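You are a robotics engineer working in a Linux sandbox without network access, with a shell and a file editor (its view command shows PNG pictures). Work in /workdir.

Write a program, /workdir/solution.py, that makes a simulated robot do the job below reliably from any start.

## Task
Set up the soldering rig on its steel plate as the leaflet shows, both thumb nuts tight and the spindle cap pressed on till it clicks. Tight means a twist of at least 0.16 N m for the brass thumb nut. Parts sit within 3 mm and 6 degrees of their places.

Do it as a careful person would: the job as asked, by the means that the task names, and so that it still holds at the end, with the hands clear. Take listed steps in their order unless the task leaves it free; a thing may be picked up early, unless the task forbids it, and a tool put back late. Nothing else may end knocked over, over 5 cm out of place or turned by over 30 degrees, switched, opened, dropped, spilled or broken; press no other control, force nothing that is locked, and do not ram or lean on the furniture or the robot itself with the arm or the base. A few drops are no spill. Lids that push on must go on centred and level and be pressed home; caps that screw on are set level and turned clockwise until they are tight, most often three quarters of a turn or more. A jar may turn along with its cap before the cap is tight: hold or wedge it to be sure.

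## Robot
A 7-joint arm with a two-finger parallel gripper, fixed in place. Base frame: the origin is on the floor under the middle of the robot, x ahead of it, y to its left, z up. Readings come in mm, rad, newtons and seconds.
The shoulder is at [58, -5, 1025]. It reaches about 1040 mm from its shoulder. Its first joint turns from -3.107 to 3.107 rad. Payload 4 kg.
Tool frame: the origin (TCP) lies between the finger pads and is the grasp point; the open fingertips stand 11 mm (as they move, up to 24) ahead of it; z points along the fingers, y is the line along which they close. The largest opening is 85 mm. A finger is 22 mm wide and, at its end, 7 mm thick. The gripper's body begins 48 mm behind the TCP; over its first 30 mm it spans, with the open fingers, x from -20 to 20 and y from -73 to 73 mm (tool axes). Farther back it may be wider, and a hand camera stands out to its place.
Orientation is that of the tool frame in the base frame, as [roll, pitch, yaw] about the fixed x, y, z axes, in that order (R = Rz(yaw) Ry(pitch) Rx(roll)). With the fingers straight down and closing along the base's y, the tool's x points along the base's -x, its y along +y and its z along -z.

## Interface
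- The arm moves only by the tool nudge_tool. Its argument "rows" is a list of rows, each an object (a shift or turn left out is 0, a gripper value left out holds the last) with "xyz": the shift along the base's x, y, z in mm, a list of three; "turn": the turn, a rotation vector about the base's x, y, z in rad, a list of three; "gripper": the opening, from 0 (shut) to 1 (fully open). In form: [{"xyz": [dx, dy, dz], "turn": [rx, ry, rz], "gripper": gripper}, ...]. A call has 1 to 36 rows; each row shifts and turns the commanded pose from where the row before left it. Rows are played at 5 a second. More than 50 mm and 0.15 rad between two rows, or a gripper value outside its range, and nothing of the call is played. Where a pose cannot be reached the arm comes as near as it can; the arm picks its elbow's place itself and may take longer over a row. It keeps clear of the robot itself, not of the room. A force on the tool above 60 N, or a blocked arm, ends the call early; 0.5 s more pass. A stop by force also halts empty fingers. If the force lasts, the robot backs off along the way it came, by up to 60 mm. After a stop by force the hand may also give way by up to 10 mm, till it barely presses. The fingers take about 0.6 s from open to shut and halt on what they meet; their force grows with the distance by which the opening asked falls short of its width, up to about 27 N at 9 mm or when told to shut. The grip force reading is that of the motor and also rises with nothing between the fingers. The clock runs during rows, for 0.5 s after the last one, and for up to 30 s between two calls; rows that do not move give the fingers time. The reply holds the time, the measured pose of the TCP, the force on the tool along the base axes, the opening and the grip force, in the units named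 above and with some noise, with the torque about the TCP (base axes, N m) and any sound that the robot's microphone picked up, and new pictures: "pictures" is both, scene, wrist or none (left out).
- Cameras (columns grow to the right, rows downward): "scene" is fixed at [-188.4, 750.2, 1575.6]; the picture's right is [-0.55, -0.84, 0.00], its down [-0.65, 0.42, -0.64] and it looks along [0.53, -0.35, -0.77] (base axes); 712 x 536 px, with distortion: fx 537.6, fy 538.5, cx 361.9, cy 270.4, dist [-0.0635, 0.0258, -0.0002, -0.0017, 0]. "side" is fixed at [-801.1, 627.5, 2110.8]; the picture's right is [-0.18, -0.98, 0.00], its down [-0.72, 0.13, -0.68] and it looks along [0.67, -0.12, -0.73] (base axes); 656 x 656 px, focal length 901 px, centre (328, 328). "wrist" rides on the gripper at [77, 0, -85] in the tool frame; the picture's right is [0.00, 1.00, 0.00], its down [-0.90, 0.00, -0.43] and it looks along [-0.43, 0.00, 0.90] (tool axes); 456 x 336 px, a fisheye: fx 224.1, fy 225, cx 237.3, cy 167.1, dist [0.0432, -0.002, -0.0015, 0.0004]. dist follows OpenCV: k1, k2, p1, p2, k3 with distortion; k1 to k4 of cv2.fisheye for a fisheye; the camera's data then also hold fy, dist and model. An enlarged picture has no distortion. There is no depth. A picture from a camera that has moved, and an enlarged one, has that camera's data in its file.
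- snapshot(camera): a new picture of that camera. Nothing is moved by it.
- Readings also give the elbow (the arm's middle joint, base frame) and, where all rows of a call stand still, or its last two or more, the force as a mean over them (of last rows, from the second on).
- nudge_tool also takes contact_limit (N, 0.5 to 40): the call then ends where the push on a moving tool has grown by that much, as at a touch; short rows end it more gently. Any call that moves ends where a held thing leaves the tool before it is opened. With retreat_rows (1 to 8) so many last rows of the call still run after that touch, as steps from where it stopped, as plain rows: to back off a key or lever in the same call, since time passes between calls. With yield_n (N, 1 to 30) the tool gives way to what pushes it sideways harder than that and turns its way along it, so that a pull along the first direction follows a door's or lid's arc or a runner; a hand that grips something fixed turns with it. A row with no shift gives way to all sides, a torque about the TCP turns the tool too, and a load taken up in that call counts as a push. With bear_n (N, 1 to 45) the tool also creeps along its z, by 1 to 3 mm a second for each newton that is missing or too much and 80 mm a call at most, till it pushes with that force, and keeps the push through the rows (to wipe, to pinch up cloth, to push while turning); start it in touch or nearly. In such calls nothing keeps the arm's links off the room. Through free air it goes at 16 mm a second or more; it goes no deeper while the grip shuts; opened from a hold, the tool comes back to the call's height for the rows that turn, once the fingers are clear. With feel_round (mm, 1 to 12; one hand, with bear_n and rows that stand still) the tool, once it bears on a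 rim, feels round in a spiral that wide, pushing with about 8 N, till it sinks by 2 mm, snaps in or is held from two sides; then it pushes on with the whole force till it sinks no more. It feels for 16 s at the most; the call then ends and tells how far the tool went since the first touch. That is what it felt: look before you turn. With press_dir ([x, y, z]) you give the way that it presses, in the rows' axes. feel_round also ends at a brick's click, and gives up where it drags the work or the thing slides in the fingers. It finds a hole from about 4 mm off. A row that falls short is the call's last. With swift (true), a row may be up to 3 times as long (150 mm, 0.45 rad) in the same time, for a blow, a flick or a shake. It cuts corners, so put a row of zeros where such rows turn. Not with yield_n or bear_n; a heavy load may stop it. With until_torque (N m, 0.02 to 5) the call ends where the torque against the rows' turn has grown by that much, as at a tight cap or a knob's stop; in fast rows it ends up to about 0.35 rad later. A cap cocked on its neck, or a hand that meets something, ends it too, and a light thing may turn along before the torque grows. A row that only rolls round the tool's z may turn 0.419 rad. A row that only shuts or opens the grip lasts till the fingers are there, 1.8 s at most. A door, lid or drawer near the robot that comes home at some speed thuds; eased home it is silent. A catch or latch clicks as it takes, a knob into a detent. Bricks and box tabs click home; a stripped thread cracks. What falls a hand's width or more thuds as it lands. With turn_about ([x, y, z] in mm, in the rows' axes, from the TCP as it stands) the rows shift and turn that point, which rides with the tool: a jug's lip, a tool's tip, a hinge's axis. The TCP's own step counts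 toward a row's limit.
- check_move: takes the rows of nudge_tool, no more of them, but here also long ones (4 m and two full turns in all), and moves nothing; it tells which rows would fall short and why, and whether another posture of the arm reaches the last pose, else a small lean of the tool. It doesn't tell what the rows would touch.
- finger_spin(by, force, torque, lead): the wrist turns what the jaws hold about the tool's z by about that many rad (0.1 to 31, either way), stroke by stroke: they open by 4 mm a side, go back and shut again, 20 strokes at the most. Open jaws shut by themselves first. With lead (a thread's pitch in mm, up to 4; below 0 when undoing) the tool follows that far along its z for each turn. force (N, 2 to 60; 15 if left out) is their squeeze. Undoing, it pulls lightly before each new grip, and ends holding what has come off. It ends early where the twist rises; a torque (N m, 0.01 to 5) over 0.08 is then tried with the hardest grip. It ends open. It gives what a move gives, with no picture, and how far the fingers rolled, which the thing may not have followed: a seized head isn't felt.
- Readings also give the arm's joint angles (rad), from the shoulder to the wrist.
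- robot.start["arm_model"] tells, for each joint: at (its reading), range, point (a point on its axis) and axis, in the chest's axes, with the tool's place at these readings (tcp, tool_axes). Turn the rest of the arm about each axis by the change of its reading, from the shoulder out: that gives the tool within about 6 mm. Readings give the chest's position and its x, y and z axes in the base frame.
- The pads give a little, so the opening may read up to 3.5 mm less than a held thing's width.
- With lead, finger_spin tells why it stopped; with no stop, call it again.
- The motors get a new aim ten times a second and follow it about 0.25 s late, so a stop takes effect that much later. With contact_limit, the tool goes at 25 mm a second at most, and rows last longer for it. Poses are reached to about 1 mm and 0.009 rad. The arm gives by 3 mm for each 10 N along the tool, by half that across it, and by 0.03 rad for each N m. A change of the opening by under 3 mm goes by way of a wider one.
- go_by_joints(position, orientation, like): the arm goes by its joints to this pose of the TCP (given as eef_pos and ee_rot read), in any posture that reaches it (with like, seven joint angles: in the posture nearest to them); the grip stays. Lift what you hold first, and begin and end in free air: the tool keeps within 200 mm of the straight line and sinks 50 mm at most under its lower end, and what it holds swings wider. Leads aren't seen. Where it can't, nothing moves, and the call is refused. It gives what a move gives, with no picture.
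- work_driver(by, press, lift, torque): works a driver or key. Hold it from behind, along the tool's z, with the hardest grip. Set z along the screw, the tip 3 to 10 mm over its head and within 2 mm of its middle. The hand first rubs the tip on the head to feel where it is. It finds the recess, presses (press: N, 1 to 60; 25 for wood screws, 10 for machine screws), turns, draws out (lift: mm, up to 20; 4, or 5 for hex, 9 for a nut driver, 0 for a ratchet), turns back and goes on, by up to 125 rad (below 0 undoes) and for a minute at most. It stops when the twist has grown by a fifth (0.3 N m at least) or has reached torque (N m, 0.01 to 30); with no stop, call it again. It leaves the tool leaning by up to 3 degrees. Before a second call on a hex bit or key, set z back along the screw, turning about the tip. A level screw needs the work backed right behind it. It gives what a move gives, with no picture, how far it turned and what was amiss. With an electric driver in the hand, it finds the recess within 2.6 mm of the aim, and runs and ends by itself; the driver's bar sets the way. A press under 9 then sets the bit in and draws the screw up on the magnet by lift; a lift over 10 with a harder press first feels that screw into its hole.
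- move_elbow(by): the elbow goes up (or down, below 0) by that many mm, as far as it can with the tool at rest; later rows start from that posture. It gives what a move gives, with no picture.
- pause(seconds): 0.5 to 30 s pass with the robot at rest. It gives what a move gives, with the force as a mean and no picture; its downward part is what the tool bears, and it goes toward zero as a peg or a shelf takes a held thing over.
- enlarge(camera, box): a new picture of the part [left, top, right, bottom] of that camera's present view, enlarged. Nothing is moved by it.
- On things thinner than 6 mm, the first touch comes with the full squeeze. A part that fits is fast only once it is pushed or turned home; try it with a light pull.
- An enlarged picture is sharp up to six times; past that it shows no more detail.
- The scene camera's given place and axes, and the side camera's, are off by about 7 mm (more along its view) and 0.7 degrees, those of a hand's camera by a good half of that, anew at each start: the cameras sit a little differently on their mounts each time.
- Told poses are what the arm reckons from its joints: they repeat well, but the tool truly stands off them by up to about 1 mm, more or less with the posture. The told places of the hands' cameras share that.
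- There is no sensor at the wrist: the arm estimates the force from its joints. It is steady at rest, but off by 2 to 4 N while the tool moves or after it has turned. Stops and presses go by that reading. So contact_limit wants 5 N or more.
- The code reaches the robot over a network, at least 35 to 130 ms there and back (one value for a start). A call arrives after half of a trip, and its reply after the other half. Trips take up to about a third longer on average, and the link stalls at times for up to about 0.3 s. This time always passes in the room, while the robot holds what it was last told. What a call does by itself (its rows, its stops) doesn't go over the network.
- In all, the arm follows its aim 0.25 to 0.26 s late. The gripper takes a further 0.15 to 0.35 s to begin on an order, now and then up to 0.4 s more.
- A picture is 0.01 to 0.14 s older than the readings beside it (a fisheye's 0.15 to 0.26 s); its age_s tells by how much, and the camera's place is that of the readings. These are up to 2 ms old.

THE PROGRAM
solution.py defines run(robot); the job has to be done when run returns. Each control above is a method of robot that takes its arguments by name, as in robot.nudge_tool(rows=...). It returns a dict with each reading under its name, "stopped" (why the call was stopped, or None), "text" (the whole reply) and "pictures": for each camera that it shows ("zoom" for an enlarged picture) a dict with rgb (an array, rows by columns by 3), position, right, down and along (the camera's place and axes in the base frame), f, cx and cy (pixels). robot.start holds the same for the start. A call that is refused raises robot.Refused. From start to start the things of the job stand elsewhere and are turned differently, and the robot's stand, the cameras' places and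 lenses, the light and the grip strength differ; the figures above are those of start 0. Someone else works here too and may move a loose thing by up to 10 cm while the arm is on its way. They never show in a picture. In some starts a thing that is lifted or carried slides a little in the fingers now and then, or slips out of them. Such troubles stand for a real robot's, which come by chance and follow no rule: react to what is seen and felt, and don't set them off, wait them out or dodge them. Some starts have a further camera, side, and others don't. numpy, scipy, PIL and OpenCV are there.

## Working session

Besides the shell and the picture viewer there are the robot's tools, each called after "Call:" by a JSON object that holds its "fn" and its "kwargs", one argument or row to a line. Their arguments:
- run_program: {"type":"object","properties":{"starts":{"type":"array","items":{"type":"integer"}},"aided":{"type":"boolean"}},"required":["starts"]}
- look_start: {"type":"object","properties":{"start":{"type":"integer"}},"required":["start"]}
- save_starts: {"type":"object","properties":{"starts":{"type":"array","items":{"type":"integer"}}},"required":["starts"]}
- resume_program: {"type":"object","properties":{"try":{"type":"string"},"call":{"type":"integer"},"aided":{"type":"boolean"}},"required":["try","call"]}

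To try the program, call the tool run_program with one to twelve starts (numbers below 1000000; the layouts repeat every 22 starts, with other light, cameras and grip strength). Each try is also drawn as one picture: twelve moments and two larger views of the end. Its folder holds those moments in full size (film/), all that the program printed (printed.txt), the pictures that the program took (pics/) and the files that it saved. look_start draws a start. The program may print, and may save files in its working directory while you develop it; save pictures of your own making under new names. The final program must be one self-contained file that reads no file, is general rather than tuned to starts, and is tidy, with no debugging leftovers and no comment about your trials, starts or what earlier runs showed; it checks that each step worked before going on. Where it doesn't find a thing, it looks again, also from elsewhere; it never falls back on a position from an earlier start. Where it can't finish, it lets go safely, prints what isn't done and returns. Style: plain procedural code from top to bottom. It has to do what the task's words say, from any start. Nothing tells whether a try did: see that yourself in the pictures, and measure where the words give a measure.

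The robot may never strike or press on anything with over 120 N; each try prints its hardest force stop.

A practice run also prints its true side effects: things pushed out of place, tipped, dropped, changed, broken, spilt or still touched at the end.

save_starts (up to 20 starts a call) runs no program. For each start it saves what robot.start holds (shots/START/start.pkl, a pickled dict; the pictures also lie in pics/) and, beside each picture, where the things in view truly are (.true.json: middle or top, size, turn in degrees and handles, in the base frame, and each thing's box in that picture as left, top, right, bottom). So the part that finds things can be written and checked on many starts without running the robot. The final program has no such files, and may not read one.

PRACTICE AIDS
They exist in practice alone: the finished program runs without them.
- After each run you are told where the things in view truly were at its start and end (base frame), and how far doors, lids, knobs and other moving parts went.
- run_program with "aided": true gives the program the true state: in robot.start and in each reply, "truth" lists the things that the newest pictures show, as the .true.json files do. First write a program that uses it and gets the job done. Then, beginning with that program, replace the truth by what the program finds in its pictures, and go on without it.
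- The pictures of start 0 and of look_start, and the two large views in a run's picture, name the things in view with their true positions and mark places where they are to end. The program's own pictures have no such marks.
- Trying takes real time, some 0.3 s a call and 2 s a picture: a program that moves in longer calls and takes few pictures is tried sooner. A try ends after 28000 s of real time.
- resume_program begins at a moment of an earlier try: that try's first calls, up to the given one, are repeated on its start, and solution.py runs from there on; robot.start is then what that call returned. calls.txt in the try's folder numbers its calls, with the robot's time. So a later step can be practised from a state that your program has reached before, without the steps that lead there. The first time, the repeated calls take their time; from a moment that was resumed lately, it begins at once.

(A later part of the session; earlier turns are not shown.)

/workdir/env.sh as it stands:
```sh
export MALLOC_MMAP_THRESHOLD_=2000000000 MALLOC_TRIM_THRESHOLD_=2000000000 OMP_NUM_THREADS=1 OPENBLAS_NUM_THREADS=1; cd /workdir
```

```bash
cd /workdir; cat > events.sh <<'EOF'
#!/bin/bash
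# events.sh RUN... : the unusual lines of tries
for r in "$@"; do echo "== $r"; awk '
/STATE survey/ {on=1}
!on {next}
/ cost / && !/route/ {part=$2; if ($4+0>3 || $5=="False") print; next}
/FELT|LOST|NO PLAN|gone|found|look round|route cost|Not done|ALL DONE|Traceback|Error|fixed False|SLID|strokes|left the tool/ && !/   > / {print part": "$0; next}
/   \+ / && !/force on the tool changed|went since the first|heard: snap/ {print part": "$0}
' runs/$r/printed.txt | cut -c1-${W:-150}; done
EOF
chmod +x events.sh; ./events.sh 022_start23 022_start24 022_start25 022_start26 022_start28 022_start33
```

```text
== 022_start23
carrier: [100]   FELT [ 0.74 -0.67  0.16] [0.2 0.5 2.2]
board: [125] board NO PLAN 162.0 [ 63.32 520.76 740.  ]
board: [150] look round 0.52
board: [150] found board [ 63.59 520.36 739.67] 0.0 0.55 0.28 TRUE d=[-1.6 -0.4  1.1] tilt=0/0
board: [150] board NO PLAN 162.0 [ 63.59 520.36 739.67]
board: [175] look round 0.51
board: [175] found board [ 63.97 520.49 740.03] 0.0 0.6 0.15 TRUE d=[-2.  -0.5  0.8] tilt=0/0
board: [175] board NO PLAN 162.0 [ 63.97 520.49 740.03]
board: [200] look round 0.52
board: [225] look round 0.53
board: [250] look round 0.52
board: [250] found board [ 63.76 520.37 740.1 ] 0.0 0.62 0.07 TRUE d=[-1.8 -0.4  0.7] tilt=0/0
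board: [250] board NO PLAN 162.0 [ 63.76 520.37 740.1 ]
board: Not done: board
== 022_start24
carrier: [100]   FELT [-0.39 -0.29  8.87] [0.1 1.8 2.2]
carrier: [101]   FELT [-0.09  0.01  8.87] [-2.1 -2.8  7.7]
carrier: [102]   FELT [ 14.41 -10.39  13.57] [16.  -7.9 12.1]
carrier: [103]    + nudge_tool ['stopped in row 3: the held thing left the tool; the commanded pose is now the measured one']
carrier: [107]   LOST 0.0
carrier: [132] look round 0.27
carrier: [157] look round 0.29
carrier: [182] look round 0.27
carrier: [207] look round 0.32
carrier: [232] look round 0.27
carrier: [257] look round 0.29
carrier: [282] look round 0.27
carrier: [307] look round 0.31
carrier: [332] look round 0.27
carrier: Not done: carrier
== 022_start25
spacer: [32] found spacer [101.9  401.15 747.71] 0.0 0.41 0.41 TRUE d=[0.1 0.8 0.3] tilt=0/0
clamp: [152]   FELT [-1.85 -0.35 -0.25] [0.6 1.4 1.4]
nut: [233]   FELT [0.34 0.32 0.11] [-2.8 -2.6  6. ]
sponge: [358]    + nudge_tool ['stopped in row 12: the held thing left the tool; the commanded pose is now the measured one']
sponge: [359]   LOST 0.0
sponge: [384] look round 0.57
sponge: [384] found sponge [ 92.2  504.27 749.25] 0.0 0.36 0.36 TRUE d=[0.8 0.7 2.5] tilt=6/0
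iron: ALL DONE 592.3596788
== 022_start26
spacer: [63]    + nudge_tool ['stopped in row 2: the held thing left the tool; the commanded pose is now the measured one']
spacer: [63]   LOST 0.0
spacer: [88] look round 0.62
spacer: [88] found spacer [425.54 619.5  740.33] 0.0 0.47 0.47 TRUE d=[ 1.5 -1.5 -0.3] tilt=0/0
carrier: [137]   FELT [-0.23  0.05  1.01] [-0.3  1.2  0.3]
board: [164]   FELT [1.6  0.62 1.4 ] [-3.8  1.9  7.2]
[220] nut cost 5.52 False gap 6 pick [-182.3   10.    -0. ] place [-290.34   10.      0.  ]
[300] cradle cost 3.52 True gap 6 pick [-90.93  -0.    -0.  ] place [-186.26   -0.     -0.02]
cradle: [313]   route cost 256
tin: [401]   FELT [-0.33  0.76  2.28] [-0.9 -0.9  8.2]
tin: [402]   FELT [-0.53  0.96  2.28] [-2.1 -5.6  9.7]
tin: [403]   FELT [-0.53 -0.94  2.58] [3.3 8.8 6.3]
tin: [414]   FELT [-0.36  0.67  2.35] [-0.9 -4.   9.9]
tin: [415]   FELT [-0.96 -0.23  2.95] [-0.2  0.3 -0.2]
tin: [416]   FELT [-1.16 -0.53  2.95] [ 6.5 -0.9  6.9]
tin: [427]   FELT [-0.57  1.02  2.27] [-0.3 -4.5  9.5]
tin: [428]   FELT [-0.57  0.82  2.27] [-0.6 -0.7  8.2]
tin: [429]   FELT [-0.07 -0.68  2.47] [1.7 8.9 6.6]
[467] sponge cost 3.93 True gap 6 pick [-15.61 -45.    -0.  ] place [-18.28 -44.97   0.05]
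sponge: [490]   FELT [-0.09  1.55  2.88] [ 0.8 -4.9 10.2]
sponge: [491]   FELT [-1.29  1.05  2.68] [ 1.7 -1.1  9.1]
sponge: [492]   FELT [-0.09 -1.85  2.78] [ 4.   3.6 10.4]
sponge: [503]   FELT [-0.61  2.37  2.77] [-1.2 -6.8  8.5]
sponge: [504]   FELT [-1.01  1.07  2.87] [ 3.9 -5.9  7.5]
sponge: [505]   FELT [-0.71 -0.33  2.67] [ 0.8 -0.5  1.6]
sponge: [515]   FELT [-0.03  1.04  2.33] [ 2.3 -5.7  8.5]
sponge: [516]   FELT [-0.33  0.84  2.63] [3.4 1.6 6.3]
sponge: [517]   FELT [ 0.77 -0.56  2.43] [5.6 3.4 6.1]
iron: ALL DONE 555.149650362
== 022_start28
carrier: [99]   FELT [ 0.64 -0.53  0.2 ] [-0.5  0.9 -1.4]
nut: [204]   FELT [-0.11  0.02 -1.56] [ 1.4 -6.6  6.5]
nut: [211] nut NO PLAN 85.94 [180.06 422.55 750.43]
nut: [236] look round 0.5
nut: [261] look round 0.53
nut: [286] look round 0.51
nut: [286] found nut [170.94 435.34 749.77] 88.61 0.16 0.05 TRUE d=[ 2.2 -0.3  1.1] tilt=90/89
[286] nut cost 10.89 False gap 6 pick [-307.29  -33.59    1.98] place [-76.14  55.     0.  ]
nut: [294] found nut [172.91 434.47 751.81] 90.4 0.4 0.14 TRUE d=[ 0.4  0.7 -0.8] tilt=90/90
nut: [319] found nut [-20.92 566.87 740.03] 0.0 0.29 0.29 TRUE d=[ 0.9 -0.9 -0.4] tilt=0/0
[341] cradle cost 3.78 True gap 6 pick [-172.4   15.    -0. ] place [-186.89   14.99   -0.01]
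dish: [399] look round 0.5
dish: [399] found dish [287.83 714.82 739.89] 0.0 0.15 0.15 TRUE d=[ 3.2 -1.8 -0.1] tilt=0/0
dish: [407] found dish [289.99 713.7  739.86] 0.0 0.21 0.21 TRUE d=[ 1.  -0.7 -0.1] tilt=0/0
iron: ALL DONE 830.775536126
== 022_start33
clamp: [179]   FELT [-0.67 -0.38 -0.1 ] [0.  0.2 4.9]
[183] nut cost 5.82 False gap 6 pick [-140.77  -15.     -0.  ] place [-308.86  -15.      0.  ]
nut: [191] found nut [ 10.41 537.25 745.59] 46.63 0.4 0.2 TRUE d=[0.8 0.4 0. ] tilt=48/47
nut: [214]   FELT [-0.4   0.06  0.93] [-0.8 -0.5  5.5]
[221] nut cost 6.27 False gap 6 pick [-141.02  -26.61   -1.43] place [-278.17   20.      0.  ]
nut: [229] found nut [ 10.33 537.48 746.54] 48.53 0.39 0.2 TRUE d=[ 1.   0.1 -0.7] tilt=48/49
iron: ALL DONE 440.539937338
```

```bash
. /workdir/env.sh; wc -l src/*.py; cat src/00_head.py src/05_debug.py src/10_geom.py src/15_parts.py
```

```text
   32 src/00_head.py
   34 src/05_debug.py
   99 src/10_geom.py
  116 src/15_parts.py
  103 src/20_arm.py
   28 src/25_look.py
  125 src/30_fit.py
  210 src/40_find.py
  121 src/50_room.py
  193 src/55_plan.py
  218 src/60_survey.py
  149 src/70_handle.py
  163 src/80_job.py
 1591 total
"""Sets up the soldering rig on its steel plate. Lengths are in mm, angles in rad, poses are 4x4 matrices."""
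import functools
import itertools

import cv2
import numpy as np
from numpy.linalg import inv, norm
from scipy.spatial import ConvexHull
from scipy.spatial.transform import Rotation

TABLE = 740.0
SHOULDER = np.array([58.0, -5.0, 1025.0])
UPPER_ARM, FOREARM, WRIST_TO_TCP = 420.8, 314.3, 309.5
CAMERA_MOUNT = np.array([[0, -0.902257, -0.431199, 76.9], [1, 0, 0, 0],
                         [0, -0.431199, 0.902257, -84.15], [0, 0, 0, 1]])

# Tones against the bare table, as logarithms: brightness, red over green, blue over green, play in brightness.
COLOURS = {"table": (0.0, 0.0, 0.0, 0.2), "white": (-0.05, 0.01, -0.01, 0.2), "tinned": (0.0, -0.03, 0.03, 0.25),
           "grey": (-0.38, -0.03, 0.025, 0.2), "shiny": (-0.3, -0.02, 0.01, 0.5), "steel": (-0.7, -0.07, 0.09, 0.2),
           "black": (-1.3, -0.01, 0.01, 0.3), "amber": (-0.55, 0.26, -1.1, 0.25), "brass": (-0.75, 0.2, -0.9, 0.35),
           "glare": (-0.1, 0.08, -0.65, 0.25),
           "wool": (-1.2, 0.2, -0.88, 0.35), "sponge": (-0.4, 0.13, -0.75, 0.2), "red": (-0.9, 0.93, -0.2, 0.3),
           "orange": (-0.8, 0.53, -0.5, 0.25), "green": (-0.85, -0.38, -0.18, 0.25),
           "blue": (-0.67, -0.38, 0.35, 0.25), "laminate": (-0.55, -0.28, 0.24, 0.3), "wood": (-0.43, 0.2, -0.3, 0.25),
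           "any": (0.0, 0.0, 0.0, 1.0)}

LAYER = {name: k for k, name in enumerate([*COLOURS, "ground", "busy", "edges"])}

now = {"offset": np.zeros(3), "mount error": np.eye(4), "heard": ""}
things = []


import pickle, time #D
np.set_printoptions(precision=2, suppress=True, linewidth=200) #D
DEBUG = dict(calls=0, shown=0) #D
def say(*a): #D
    print(f"[{DEBUG['calls']}]", *[round(float(x), 2) if isinstance(x, (float, np.floating)) else x for x in a]) #D
class Counting: #D
    def __init__(self, robot): self.robot, self.start, self.Refused = robot, robot.start, robot.Refused #D
    def __getattr__(self, name): #D
        def call(**kw): #D
            DEBUG["calls"] += 1 #D
            reply = getattr(self.robot, name)(**kw) #D
            if reply.get("truth"): DEBUG["truth"] = reply["truth"] #D
            extra = [l for l in reply["text"].split("\n") if l.split(":")[0] not in KNOWN_LINES] if name not in ("enlarge", "snapshot", "check_move") else [] #D
            if extra: say("   +", name, extra) #D
            if reply.get("stopped"): say("   >", name, reply.get("stopped")[:70]) #D
            return reply #D
        return call #D
def show(view, some, tag): #D
    im = np.ascontiguousarray(np.clip(view["rgb"][..., ::-1] * 1.3, 0, 255).astype("u1")) #D
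    for thing in some: #D
        _, px, _, w = edge_points(view, SHAPES[thing["name"]], camera(view) @ thing["pose"], 200, covers(view, [thing])) #D
        for q, ww in zip(px, w): cv2.circle(im, tuple(int(v) for v in np.round(q * 16)), 9, (255, 0, 255) if ww > .5 else (255, 255, 0), -1, cv2.LINE_AA, 4) #D
    cv2.putText(im, f"{DEBUG['calls']} {tag}", (4, 16), 0, .55, (0, 0, 255), 2) #D
    cv2.imwrite(f"d{DEBUG['calls']:04d}_{tag}.jpg", im) #D
def save_state(tag): #D
    pickle.dump((DEBUG["calls"], {k: (v.astype("f2") if "room" in k or k == "remoteness" else v) for k, v in now.items()}, things), open(f"state_{tag}.pkl", "wb")); say("STATE", tag) #D
def six(T): return np.r_[T[:3, 3], np.degrees(Rotation.from_matrix(T[:3, :3]).as_rotvec())] #D
KNOWN_LINES = ("clock", "eef_pos", "ee_rot", "ft_force", "mean force", "ft_torque", "width", "gripper_force", "joint angles", "elbow", "chest position", "chest axes", "joints allow a turn about the tool's z of", "stopped", "fingers rolled", "strokes", "truth") #D
TRUE_NAMES = dict(plate="base plate", spacer="spacer", carrier="carrier", board="board", clamp="clamp", nut="nut", cradle="cradle", dish="dish", jar="jar", tin="wool tin", sponge="sponge", spindle="reel spindle", spool="spool", cap="cap", iron="cordless") #D
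def true_error(thing): #D
    same = [t for t in DEBUG.get("truth", []) if TRUE_NAMES[thing["name"]] in t["name"]] #D
    if not same: return "" #D
    t = min(same, key=lambda t: norm(t["centre"] - middle_of(thing))) #D
    return f"TRUE d={np.round(t['centre'] - middle_of(thing), 1)} tilt={t['tilt']}/{np.degrees(lean_of(thing['pose'])):.0f}" #D
# ---------------------------------------------------------------- poses and meshes

def pose(position=(0, 0, 0), turn=(0, 0, 0)):
    """A 4x4 pose from a position and a rotation vector."""
    T = np.eye(4)
    T[:3, :3] = cv2.Rodrigues(np.array(turn, float))[0]
    T[:3, 3] = position
    return T


def flat(x, y, z, yaw=0.0):
    return pose((x, y, z), (0, 0, yaw))


def apply(T, points):
    return np.asarray(points, float) @ T[:3, :3].T + T[:3, 3]


def moved(T, shift=(0, 0, 0), turn=(0, 0, 0)):
    """T shifted along, and turned on the spot about, the axes of its parent frame."""
    out = pose(turn=turn) @ T
    out[:3, 3] = T[:3, 3] + shift
    return out


def turn_between(A, B):
    return Rotation.from_matrix(B[:3, :3] @ A[:3, :3].T).as_rotvec()


def yaw_of(T):
    return np.arctan2(T[1, 0], T[0, 0])


def lean_of(T):
    return np.arccos(np.clip(T[2, 2], -1, 1))


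def wrap(angle):
    return (angle + np.pi) % (2 * np.pi) - np.pi


def ring(a, b, r, z, x=0.0, y=0.0):
    """A level rectangle with half sides a and b and corner radius r."""
    quarter = np.repeat(np.arange(4), 9)
    angle = (quarter + np.tile(np.linspace(0, 1, 9), 4)) * np.pi / 2
    return np.c_[x + np.array([1, -1, -1, 1])[quarter] * (a - r) + r * np.cos(angle),
                 y + np.array([1, 1, -1, -1])[quarter] * (b - r) + r * np.sin(angle),
                 np.full(36, z)]


def skin(colour, rings, T=np.eye(4)):
    """Coloured triangles that join the rings, taken up the outside and down the inside."""
    colours = colour.split() if " " in colour else [colour] * (len(rings) - 1)
    out = []
    for low, high, name in zip(rings, rings[1:], colours):
        low, high = apply(T, low), apply(T, high)
        low_next, high_next = np.roll(low, -1, 0), np.roll(high, -1, 0)
        out += [(t, name) for t in np.stack([low, low_next, high_next], 1)]
        out += [(t, name) for t in np.stack([low, high_next, high], 1)]
    return out


def lathe(colour, profile, x=0.0, y=0.0, T=np.eye(4)):
    return skin(colour, [ring(r, r, r, z, x, y) for r, z in profile], T)


def block(colour, a, b, bottom, top, x=0.0, y=0.0, r=0.0, T=np.eye(4)):
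    return skin(colour, [ring(0, 0, 0, bottom, x, y), ring(a, b, r, bottom, x, y),
                         ring(a, b, r, top, x, y), ring(0, 0, 0, top, x, y)], T)


def patch(colour, a, b, r, z, x=0.0, y=0.0):
    """A flat mark on a top face, such as the mouth of a hole."""
    return skin(colour, [ring(a, b, r, z + 0.02, x, y), ring(0, 0, 0, z + 0.02, x, y)])


def mesh(triangles):
    """Faces and edges of a shape. An edge's weight says how plainly it shows as a crease."""
    tri = np.array([t for t, _ in triangles])
    colour = np.array([LAYER[c] for _, c in triangles])
    normal = np.cross(tri[:, 1] - tri[:, 0], tri[:, 2] - tri[:, 0])
    area = np.linalg.norm(normal, axis=1)
    real = area > 1e-6
    tri, colour, normal, area = tri[real], colour[real], normal[real] / area[real, None], area[real]
    sides = {}
    for face, corners in enumerate((np.round(tri + 1e-5, 3) + 0.0).tolist()):
        for k in range(3):
            key = frozenset((tuple(corners[k]), tuple(corners[k - 1])))
            sides.setdefault(key, [tri[face, [k, k - 1]]]).append(face)
    ends = np.array([s[0] for s in sides.values()])
    faces = np.array([(s[1], s[-1]) for s in sides.values()])
    bend = (normal[faces[:, 0]] * normal[faces[:, 1]]).sum(1)
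    border = (faces[:, 0] == faces[:, 1]) | (colour[faces[:, 0]] != colour[faces[:, 1]])
    keep = border | (bend < 0.9999)
    return dict(tri=tri, colour=colour, normal=normal, area=area, ends=ends[keep], faces=faces[keep],
                crease=np.where(border, 1.0, 0.35 * (bend < 0.88))[keep],
                corners=np.unique(np.round(tri.reshape(-1, 3), 2), axis=0))


# ---------------------------------------------------------------- the parts, each in its own frame, standing on z = 0

STUDS = [(-100.0, -48.0), (24.0, -48.0)]
PLATE_TOP = 10.0


def plate_shape():
    t = PLATE_TOP
    faces = block("steel", 120, 88, 0, t, r=8)
    for x, y in STUDS:
        faces += lathe("steel shiny shiny shiny", [(3, t), (3, 40), (3, 48.8), (2, 50.7), (0, 50.7)], x, y)
    for x in (22, 54):
        faces += lathe("steel shiny shiny", [(3, t), (3, 15.5), (1.85, 17.5), (0, 17.5)], x, 72)
    for x, outer in ((-8, 26.6), (62, 20.05)):
        faces += lathe("steel", [(outer, t), (outer, 16.2), (outer - 1.3, 16.2), (outer - 3, 14.5), (outer - 3, t)], x, 22)
    faces += lathe("steel shiny shiny black", [(10, t), (10, 24.3), (5.45, 24.3), (4.25, 23.1), (4.25, t)], 86, -44)
    frame = ((30.3, 2.5, t), (30.3, 2.5, 14), (29, 1, 14), (27.5, 0, 12.5), (27.5, 0, t))
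    return faces + skin("steel", [ring(a, a, r, z, -84, 22) for a, r, z in frame])


def carrier_shape():
    faces = block("green", 75, 28, 0, 5.8)
    for i in (1, -1):
        faces += patch("any", 3.6, 3.6, 3.6, 5.8, 62 * i)
        for k, (a, b, x, y) in itertools.product((1, -1), ((5, 4.5, 51.3, 11.7), (10, 1.6, 30, 26.4))):
            levels = ((a, b, 5.8), (a - 0.9, b - 0.9, 9), (0, 0, 9))
            faces += skin("green", [ring(u, v, 0, z, x * i, y * k) for u, v, z in levels])
    return faces


def board_shape():
    return (block("laminate", 46, 24.5, 0, 0.8) + block("tinned", 11, 5.5, 0.8, 2.4, -25, 14.5)
            + block("black", 7.1, 7.1, 0.8, 1.5, -25, -2) + block("tinned", 5.9, 6.4, 0.8, 2.2, 30, 12.5))


def clamp_shape():
    nose = [ring(3, 6.95, 0, 13.7, -4.8), ring(0.95, 6.1, 0, 23, -2.85), ring(0, 0, 0, 23, -2.85)]
    return (block("red", 11.35, 6.95, 0, 7.8, 2.35) + patch("any", 3.8, 3.8, 3.8, 7.8)
            + skin("red", nose, pose(turn=(0, np.pi / 2, 0))))


def cradle_shape():
    faces = block("grey", 40, 14, 0, 7.8)
    for i in (1, -1):
        faces += patch("any", 3.6, 3.6, 3.6, 7.8, 16 * i)
        for k in (1, -1):
            foot = ring(3.05, 7, 0, 7.8, 34.15 * i, 7 * k)
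            top = np.c_[foot[:, :2], 22 + 13.4 * np.abs(foot[:, 1]) / 14]
            faces += skin("grey", [foot, top, 0 * top + top.mean(0)])
    return faces


def dish_shape():
    levels = ((0, 0), (27.1, 0), (27.1, 12.5), (26.3, 12.5), (24.9, 11), (24.9, 1.9), (0, 1.9))
    return skin("grey", [ring(a, a, max(a - 21.9, 0), z) for a, z in levels])


def iron_shape():
    along = pose((0, 0, 9.5), (0, np.pi / 2, 0))
    angles = np.pi / 8 + np.arange(8) * np.pi / 4
    handle = [np.c_[r * np.cos(angles), r * np.sin(angles), np.full(8, x)]
              for r, x in ((0, -90), (7.8, -90), (10.28, -86), (10.28, 15.5), (0, 15.5))]
    front = [(9, 15.5), (5.8, 27.4), (3.2, 27.4), (3.2, 70.5), (2.2, 70.5), (0.3, 91)]
    return skin("amber", handle, along) + lathe("black black shiny shiny shiny", front, T=along)


def fingertip(width):
    """How far the fingertips stand ahead of the TCP at this opening."""
    return np.sqrt(57.5 ** 2 - (width / 2 - 5.5) ** 2) - 32.5


def pad_shape():
    """A finger's pad: its gripping face is z = 0 and its tip is y = 0."""
    rims = [np.r_[ring(11, 18.75, 0, z, 0, 18.75)[:18], ring(11, 18.75, 5, z, 0, 18.75)[18:]] for z in (0, 1.55, 6.6)]
    return skin("black black steel steel", [ring(0, 0, 0, 0, 0, 18.75), *rims, ring(0, 0, 0, 6.6, 0, 18.75)])


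def finger_shape():
    """The links that carry a pad, in the pad's frame."""
    levels = ((0, 0, 10), (13, 7.5, 10), (13, 12, 35), (13, 15.5, 48), (20, 25, 75), (0, 0, 75))
    return skin("black", [ring(a, b, 0, z, 0, -b) for a, b, z in levels], pose(turn=(-np.pi / 2, 0, 0)))


def pad_pose(width, side):
    return flat(0, 0, 0, (1 - side) * np.pi / 2) @ pose((0, width / 2 + 0.12, fingertip(width)), (-np.pi / 2, 0, 0))


SHAPES = {name: mesh(faces) for name, faces in {
    "plate": plate_shape(),
    "spacer": lathe("black", [(3.45, 1), (4.5, 0), (8, 0), (8, 18), (4.5, 18), (3.45, 17), (3.45, 1)]),
    "carrier": carrier_shape(),
    "board": board_shape(),
    "clamp": clamp_shape(),
    "nut": lathe("brass brass brass brass brass any",
                 [(3.35, 0), (7, 0), (7, 3.3), (12, 3.3), (12, 12.7), (3.35, 12.7), (3.35, 0)]),
    "cradle": cradle_shape(),
    "dish": dish_shape(),
    "jar": lathe("white white orange white white white white",
                 [(0, 0), (16.9, 0), (16.9, 6), (16.9, 25), (16.9, 26.2), (17.3, 26.2), (17.3, 38), (0, 39.5)]),
    "tin": lathe("grey grey grey wool wool", [(0, 0), (23.1, 0), (23.1, 22.7), (21.5, 22.7), (19, 26.7), (0, 30)]),
    "sponge": block("sponge", 23.5, 23.5, 0, 16.5, r=3.8),
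    "spindle": lathe("shiny", [(0, 0), (3.9, 0), (3.9, 10.2), (8, 10.2), (8, 13.4), (4, 13.4), (4, 51.3),
                               (2.85, 53.6), (0, 53.6)]),
    "spool": lathe("blue blue blue shiny blue blue blue any any",
                   [(4.6, 0), (25, 0), (25, 2.4), (21.2, 2.4), (21.2, 25.6), (25, 25.6), (25, 28), (5.5, 28),
                    (4.6, 27), (4.6, 0)]),
    "cap": lathe("black", [(0, 0), (9, 0), (9, 12), (0, 13.5)]),
    "iron": iron_shape(),
    "pad": pad_shape(),
    "finger": finger_shape()}.items()}

# How many turns about its upright bring a part onto itself; 0 for a round part.
SYMMETRY = {"plate": 1, "spacer": 0, "carrier": 2, "board": 1, "clamp": 1, "nut": 0, "cradle": 2, "dish": 4, "jar": 0,
            "tin": 0, "sponge": 4, "spindle": 0, "spool": 0, "cap": 0, "iron": 1}
```

```bash
. /workdir/env.sh; cat src/20_arm.py src/25_look.py src/30_fit.py
```

```text
# ---------------------------------------------------------------- moving the arm

DOWN = np.diag([-1.0, 1, -1, 1])


def bearing(point):
    return np.arctan2(point[1] - SHOULDER[1], point[0] - SHOULDER[0])


def distance_out(point):
    return np.hypot(point[0] - SHOULDER[0], point[1] - SHOULDER[1])


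def stance(bearing_angle, out, z, heading, tilt=0.0, roll=0.0):
    """A hand pose given round the shoulder.

    Heading is the way the camera looks, counted from straight out; tilt raises the camera's side of the hand.
    """
    return (flat(*SHOULDER[:2], 0, bearing_angle) @ flat(out, 0, z, heading)
            @ pose(turn=(0, tilt, 0)) @ pose(turn=(roll, 0, 0)) @ DOWN)


def stance_of(T):
    """The figures that stance() makes T from, with the heading in the range that the last joint covers."""
    yaw, tilt, roll = Rotation.from_matrix((T @ DOWN)[:3, :3]).as_euler("ZYX")
    way = bearing(T[:3, 3])
    return np.array([way, distance_out(T[:3, 3]), T[2, 3], (yaw - way) % (2 * np.pi) - 2 * np.pi, tilt, roll])


def strain(hands):
    """How near these hand poses bring the arm, elbow up, to its limits: 0 is at ease, from 1 on is out of reach."""
    across, closing, along = np.moveaxis(hands[..., :3, :3], -1, 0)
    wrist = hands[..., :3, 3] - WRIST_TO_TCP * along - SHOULDER
    span = norm(wrist, axis=-1, keepdims=True)
    up = [0, 0, 1] - wrist * wrist[..., 2:] / span ** 2
    foot = np.minimum((span ** 2 + UPPER_ARM ** 2 - FOREARM ** 2) / (2 * span), UPPER_ARM)
    forearm = wrist * (1 - foot / span) - np.sqrt(UPPER_ARM ** 2 - foot ** 2) * up / norm(up, axis=-1, keepdims=True)
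    hinge = np.cross(forearm, along)
    bend = np.arctan2(norm(hinge, axis=-1), (forearm * along).sum(-1))
    roll = np.arctan2((hinge * across).sum(-1), -(hinge * closing).sum(-1))
    span = span[..., 0]
    return np.max([0 * span, (span - 690) / 36, (290 - span) / 38, (bend - 1.7) / 0.25, (0.5 - bend) / 0.35,
                   (np.abs(roll) - 2.2) / 0.45], 0)


def hand_is_at(hand):
    now["hand"] = hand
    for thing in things:
        if "held" in thing:
            thing["pose"] = hand @ thing["held"]


def note(reply):
    """Keep the readings of a reply."""
    hand = pose(reply["eef_pos"] + now["offset"], Rotation.from_euler("xyz", reply["ee_rot"]).as_rotvec())
    now.update(width=reply["width"], force=np.array(reply["ft_force"]), torque=np.array(reply["ft_torque"]),
               joints=np.array(reply["joint angles"]), stopped=reply["stopped"], text=reply["text"])
    now["heard"] += str(reply.get("heard", ""))
    hand_is_at(hand)
    return reply


def rows_along(poses):
    return [dict(xyz=(b - a)[:3, 3].tolist(), turn=turn_between(a, b).tolist()) for a, b in zip(poses, poses[1:])]


def straight(start, goal, step=45.0):
    shift, turn = (goal - start)[:3, 3], turn_between(start, goal)
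    count = int(max(norm(shift) / step, norm(turn) / 0.13)) + 1
    return rows_along([moved(start, shift * k, turn * k) for k in np.linspace(0, 1, count + 1)])


def swing(stances, step):
    """Poses about a step apart that lead round the shoulder through these stances."""
    poses = [stance(*stances[0])]
    for a, b in zip(stances, stances[1:]):
        change = np.abs(b - a)
        far = np.hypot(change[0] * max(a[1], b[1]), norm(change[1:3]))
        count = int(max(far, 330 * norm([abs((b - a)[[0, 3]].sum()), change[4:].sum()])) / step) + 1
        poses += [stance(*(a + (b - a) * k / count)) for k in range(1, count + 1)]
    return poses


def play(robot, rows, rest=0, **options):
    """Play rows, then rest for some rows. Tells whether they ran to their end."""
    rows = rows + [dict(xyz=[0, 0, 0])] * rest
    for first in range(0, len(rows), 36):
        if note(robot.nudge_tool(rows=rows[first:first + 36], **options))["stopped"]:
            return False
    return True


def set_opening(robot, width):
    play(robot, [dict(gripper=float(np.clip((width + 0.3) / 85.2, 0, 1)))], rest=2)


def unfold(robot, goal):
    """Go by the joints to a pose, in the posture with the elbow up."""
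    like = [bearing(goal[:3, 3]), 0.5, 0, 1.3, 0, 1.3, wrap(stance_of(goal)[3] + np.pi)]
    note(robot.go_by_joints(position=(goal[:3, 3] - now["offset"]).tolist(), like=[float(q) for q in like],
                            orientation=Rotation.from_matrix(goal[:3, :3]).as_euler("xyz").tolist()))


# ---------------------------------------------------------------- taking pictures

def view_of(picture):
    told = pose(picture["position"], Rotation.from_matrix(
        np.c_[picture["right"], picture["down"], picture["along"]]).as_rotvec())
    return dict(rgb=picture["rgb"], f=picture["f"], centre=np.array([picture["cx"], picture["cy"]]),
                told=told, slopes=slopes(picture["rgb"], 1.0))


def look(robot, points):
    """An enlarged picture from the hand's camera that holds these points."""
    lens = now["lens"]
    rays = apply(inv(now["hand"] @ CAMERA_MOUNT @ now["mount error"]), points)
    rays = rays[:, :2] / np.maximum(rays[:, 2:], 20)
    half = max(np.ptp(rays, axis=0).max() / 2, 0.17)
    window = (rays.max(0) + rays.min(0)) / 2 + half * np.stack(np.meshgrid([-1, 0, 1], [-1, 0, 1]), -1)
    matrix = np.array([[lens["f"], 0, lens["cx"]], [0, lens["fy"], lens["cy"]], [0, 0, 1]])
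    u, v = cv2.fisheye.distortPoints(window, matrix, np.array(lens["dist"], float)).transpose(2, 0, 1)
    size = np.array(lens["rgb"].shape[1::-1])
    low = np.clip([u[:, 0].max(), v[0].max()], 0, size - 40)
    high = np.clip([u[:, 2].min(), v[2].min()], low + 40, size)
    view = view_of(robot.enlarge(camera="wrist", box=[int(round(b)) for b in (*low, *high)])["pictures"]["zoom"])
    view.update(hand=view["told"] @ inv(CAMERA_MOUNT), width=now["width"])
    now["offset"] = now["offset"] + (view["hand"] - now["hand"])[:3, 3]
    hand_is_at(view["hand"])
    return view


# ---------------------------------------------------------------- matching shapes to pictures

def project(view, points):
    """Pixels of points that are given in the camera's frame."""
    return view["f"] * points[..., :2] / np.maximum(points[..., 2:], 1e-3) + view["centre"]


def in_picture(view, pixels, margin=2):
    return ((pixels >= margin) & (pixels <= np.array(view["rgb"].shape[1::-1]) - 1 - margin)).all(-1)


def unhidden(points, bodies):
    """Which points the camera sees past the bodies, each a mesh with its pose in the camera's frame."""
    seen = points[:, 2] > 5
    rays = points[:, :2] / np.maximum(points[:, 2:], 1e-3)
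    for shape, T in bodies:
        tri, normal = apply(T, shape["tri"]), shape["normal"] @ T[:3, :3].T
        offset = (tri[:, 0] * normal).sum(1)
        front = (offset < 0) & (tri[:, :, 2].min(1) > 1)
        tri, normal, offset = tri[front], normal[front], offset[front]
        outline = tri[:, :, :2] / tri[:, :, 2:]
        low, high = outline.min(1), outline.max(1)
        i, k = np.nonzero((rays[:, :1] > low[:, 0]) & (rays[:, :1] < high[:, 0])
                          & (rays[:, 1:] > low[:, 1]) & (rays[:, 1:] < high[:, 1]))
        a = outline[k] - rays[i, None]
        b = np.roll(a, -1, 1)
        inside = (a[:, :, 0] * b[:, :, 1] - a[:, :, 1] * b[:, :, 0] <= 1e-12).all(1)
        along = np.minimum((points[i] * normal[k]).sum(1), -1e-9)
        seen[i[inside & (offset[k] / along < 1 - 0.4 / points[i, 2])]] = False
    return seen


def edge_points(view, shape, T, count, covers=()):
    """Evenly spread points on the edges that show: (points on the shape, pixels, normals, weights)."""
    front = (apply(T, shape["tri"][:, 0]) * (shape["normal"] @ T[:3, :3].T)).sum(1) < 0
    facing = front[shape["faces"]]
    weight = np.where(facing[:, 0] != facing[:, 1], 1.0, shape["crease"] * facing[:, 0])
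    ends = apply(T, shape["ends"])
    weight *= ends[:, :, 2].min(1) > 5
    along = project(view, ends[:, 1]) - project(view, ends[:, 0])
    length = np.linalg.norm(shape["ends"][:, 1] - shape["ends"][:, 0], axis=1) * (weight > 0)
    total = np.cumsum(length)
    spots = (np.arange(count) + 0.5) / count * total[-1]
    k = np.minimum(np.searchsorted(total, spots), len(total) - 1)
    share = ((total[k] - spots) / np.maximum(length[k], 1e-9))[:, None]
    points = shape["ends"][k, 0] * share + shape["ends"][k, 1] * (1 - share)
    pixels = project(view, apply(T, points))
    normals = along[k, ::-1] * [1, -1] / np.maximum(np.linalg.norm(along[k], axis=1), 1e-9)[:, None]
    keep = (weight[k] > 0) & in_picture(view, pixels) & unhidden(apply(T, points), [(shape, T), *covers])
    return points[keep], pixels[keep], normals[keep], weight[k][keep]


def sample(image, pixels):
    pixels = pixels.astype(np.float32)
    return cv2.remap(image, pixels[..., 0], pixels[..., 1], cv2.INTER_LINEAR, borderMode=cv2.BORDER_REPLICATE)


def slopes(rgb, blur):
    """Slopes across and down the picture, and the slope that its grain alone reaches."""
    smooth = cv2.GaussianBlur(np.sqrt(rgb.astype(np.float32) + 8), (0, 0), blur)
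    across, down = (cv2.Sobel(smooth, cv2.CV_32F, dx, 1 - dx, scale=1 / 8) for dx in (1, 0))
    grain = np.percentile(np.sqrt((across[::3, ::3] ** 2 + down[::3, ::3] ** 2).sum(2)), 35)
    return across, down, max(2.0 * float(grain), 0.05)


def edges_near(view, pixels, normals, reach):
    """Picture edges that run like the model's, along each normal: their offsets and their plainness."""
    steps = np.arange(-np.ceil(reach) - 1, np.ceil(reach) + 2)
    line = pixels[:, None] + steps[None, :, None] * normals[:, None]
    across, down, grain = view["slopes"]
    gx, gy = sample(across, line), sample(down, line)
    slope = np.sqrt(((gx * normals[:, None, :1] + gy * normals[:, None, 1:]) ** 2).sum(2))
    aligned = slope ** 2 / ((gx ** 2 + gy ** 2).sum(2) + 1e-9)
    before, here, after = slope[:, :-2], slope[:, 1:-1], slope[:, 2:]
    peak = (here > before) & (here >= after) & in_picture(view, line[:, 1:-1])
    offset = steps[1:-1] + peak * 0.5 * (before - after) / np.minimum(before - 2 * here + after, -1e-9)
    plain = peak * aligned[:, 1:-1] ** 3 * here ** 2 / (here ** 2 + (2 * grain) ** 2)
    return offset, plain * (0.5 + 0.5 * here / (here.max(1, keepdims=True) + 1e-9))


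def fit(terms, spread, blurs, count=400):
    """Find the parameters that lay the shapes' edges on the pictures' edges.

    A term is (view, mesh, parameters -> pose in the camera's frame, covering bodies); spread is how far each
    parameter may be off, and blurs are the shrinking distances (mm) within which edges attract.
    """
    x = np.zeros(len(spread))
    stiffness = np.diag(1 / np.square(spread))
    for blur in blurs:
        matches = []
        for view, shape, place, covers in terms:
            T = place(x)
            points, pixels, normals, weight = edge_points(view, shape, T, count, covers)
            if len(points) < 8:
                continue
            size = np.median(apply(T, points)[:, 2]) / view["f"]
            width = max(blur / size, 0.7)
            rates = [((project(view, apply(place(x + step), points)) - pixels) * normals).sum(1) / step.sum()
                     for step in np.diag(spread) * 1e-3]
            matches.append((*edges_near(view, pixels, normals, 3 * width), np.array(rates).T, weight, width))
        change = np.zeros(len(x))
        for _ in range(6):
            A, b = stiffness.copy(), -stiffness @ x
            for offset, plain, rates, weight, width in matches:
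                pull = plain * np.exp(-0.5 * ((offset - (rates @ change)[:, None]) / width) ** 2)
                total = pull.sum(1) + 1e-9
                trust = weight * total / (total + 0.3) / (4 + 2 * width ** 2)
                A += rates.T @ (trust[:, None] * rates)
                b += rates.T @ (trust * (pull * offset).sum(1) / total)
            change = np.linalg.solve(A, b)
        x = x + change
    return x


def support(view, shape, T, covers=(), slack=0.45):
    """The share of the shape's visible edges that the picture confirms, and how many points that rests on."""
    points, pixels, normals, weight = edge_points(view, shape, T, 400, covers)
    if len(points) < 8:
        return 0.0, 0
    width = max(slack * view["f"] / np.median(apply(T, points)[:, 2]), 1.0)
    offset, plain = edges_near(view, pixels, normals, 2 * width)
    found = (plain * np.exp(-0.5 * (offset / width) ** 2)).max(1)
    return float(found @ weight / weight.sum()), len(points)
```

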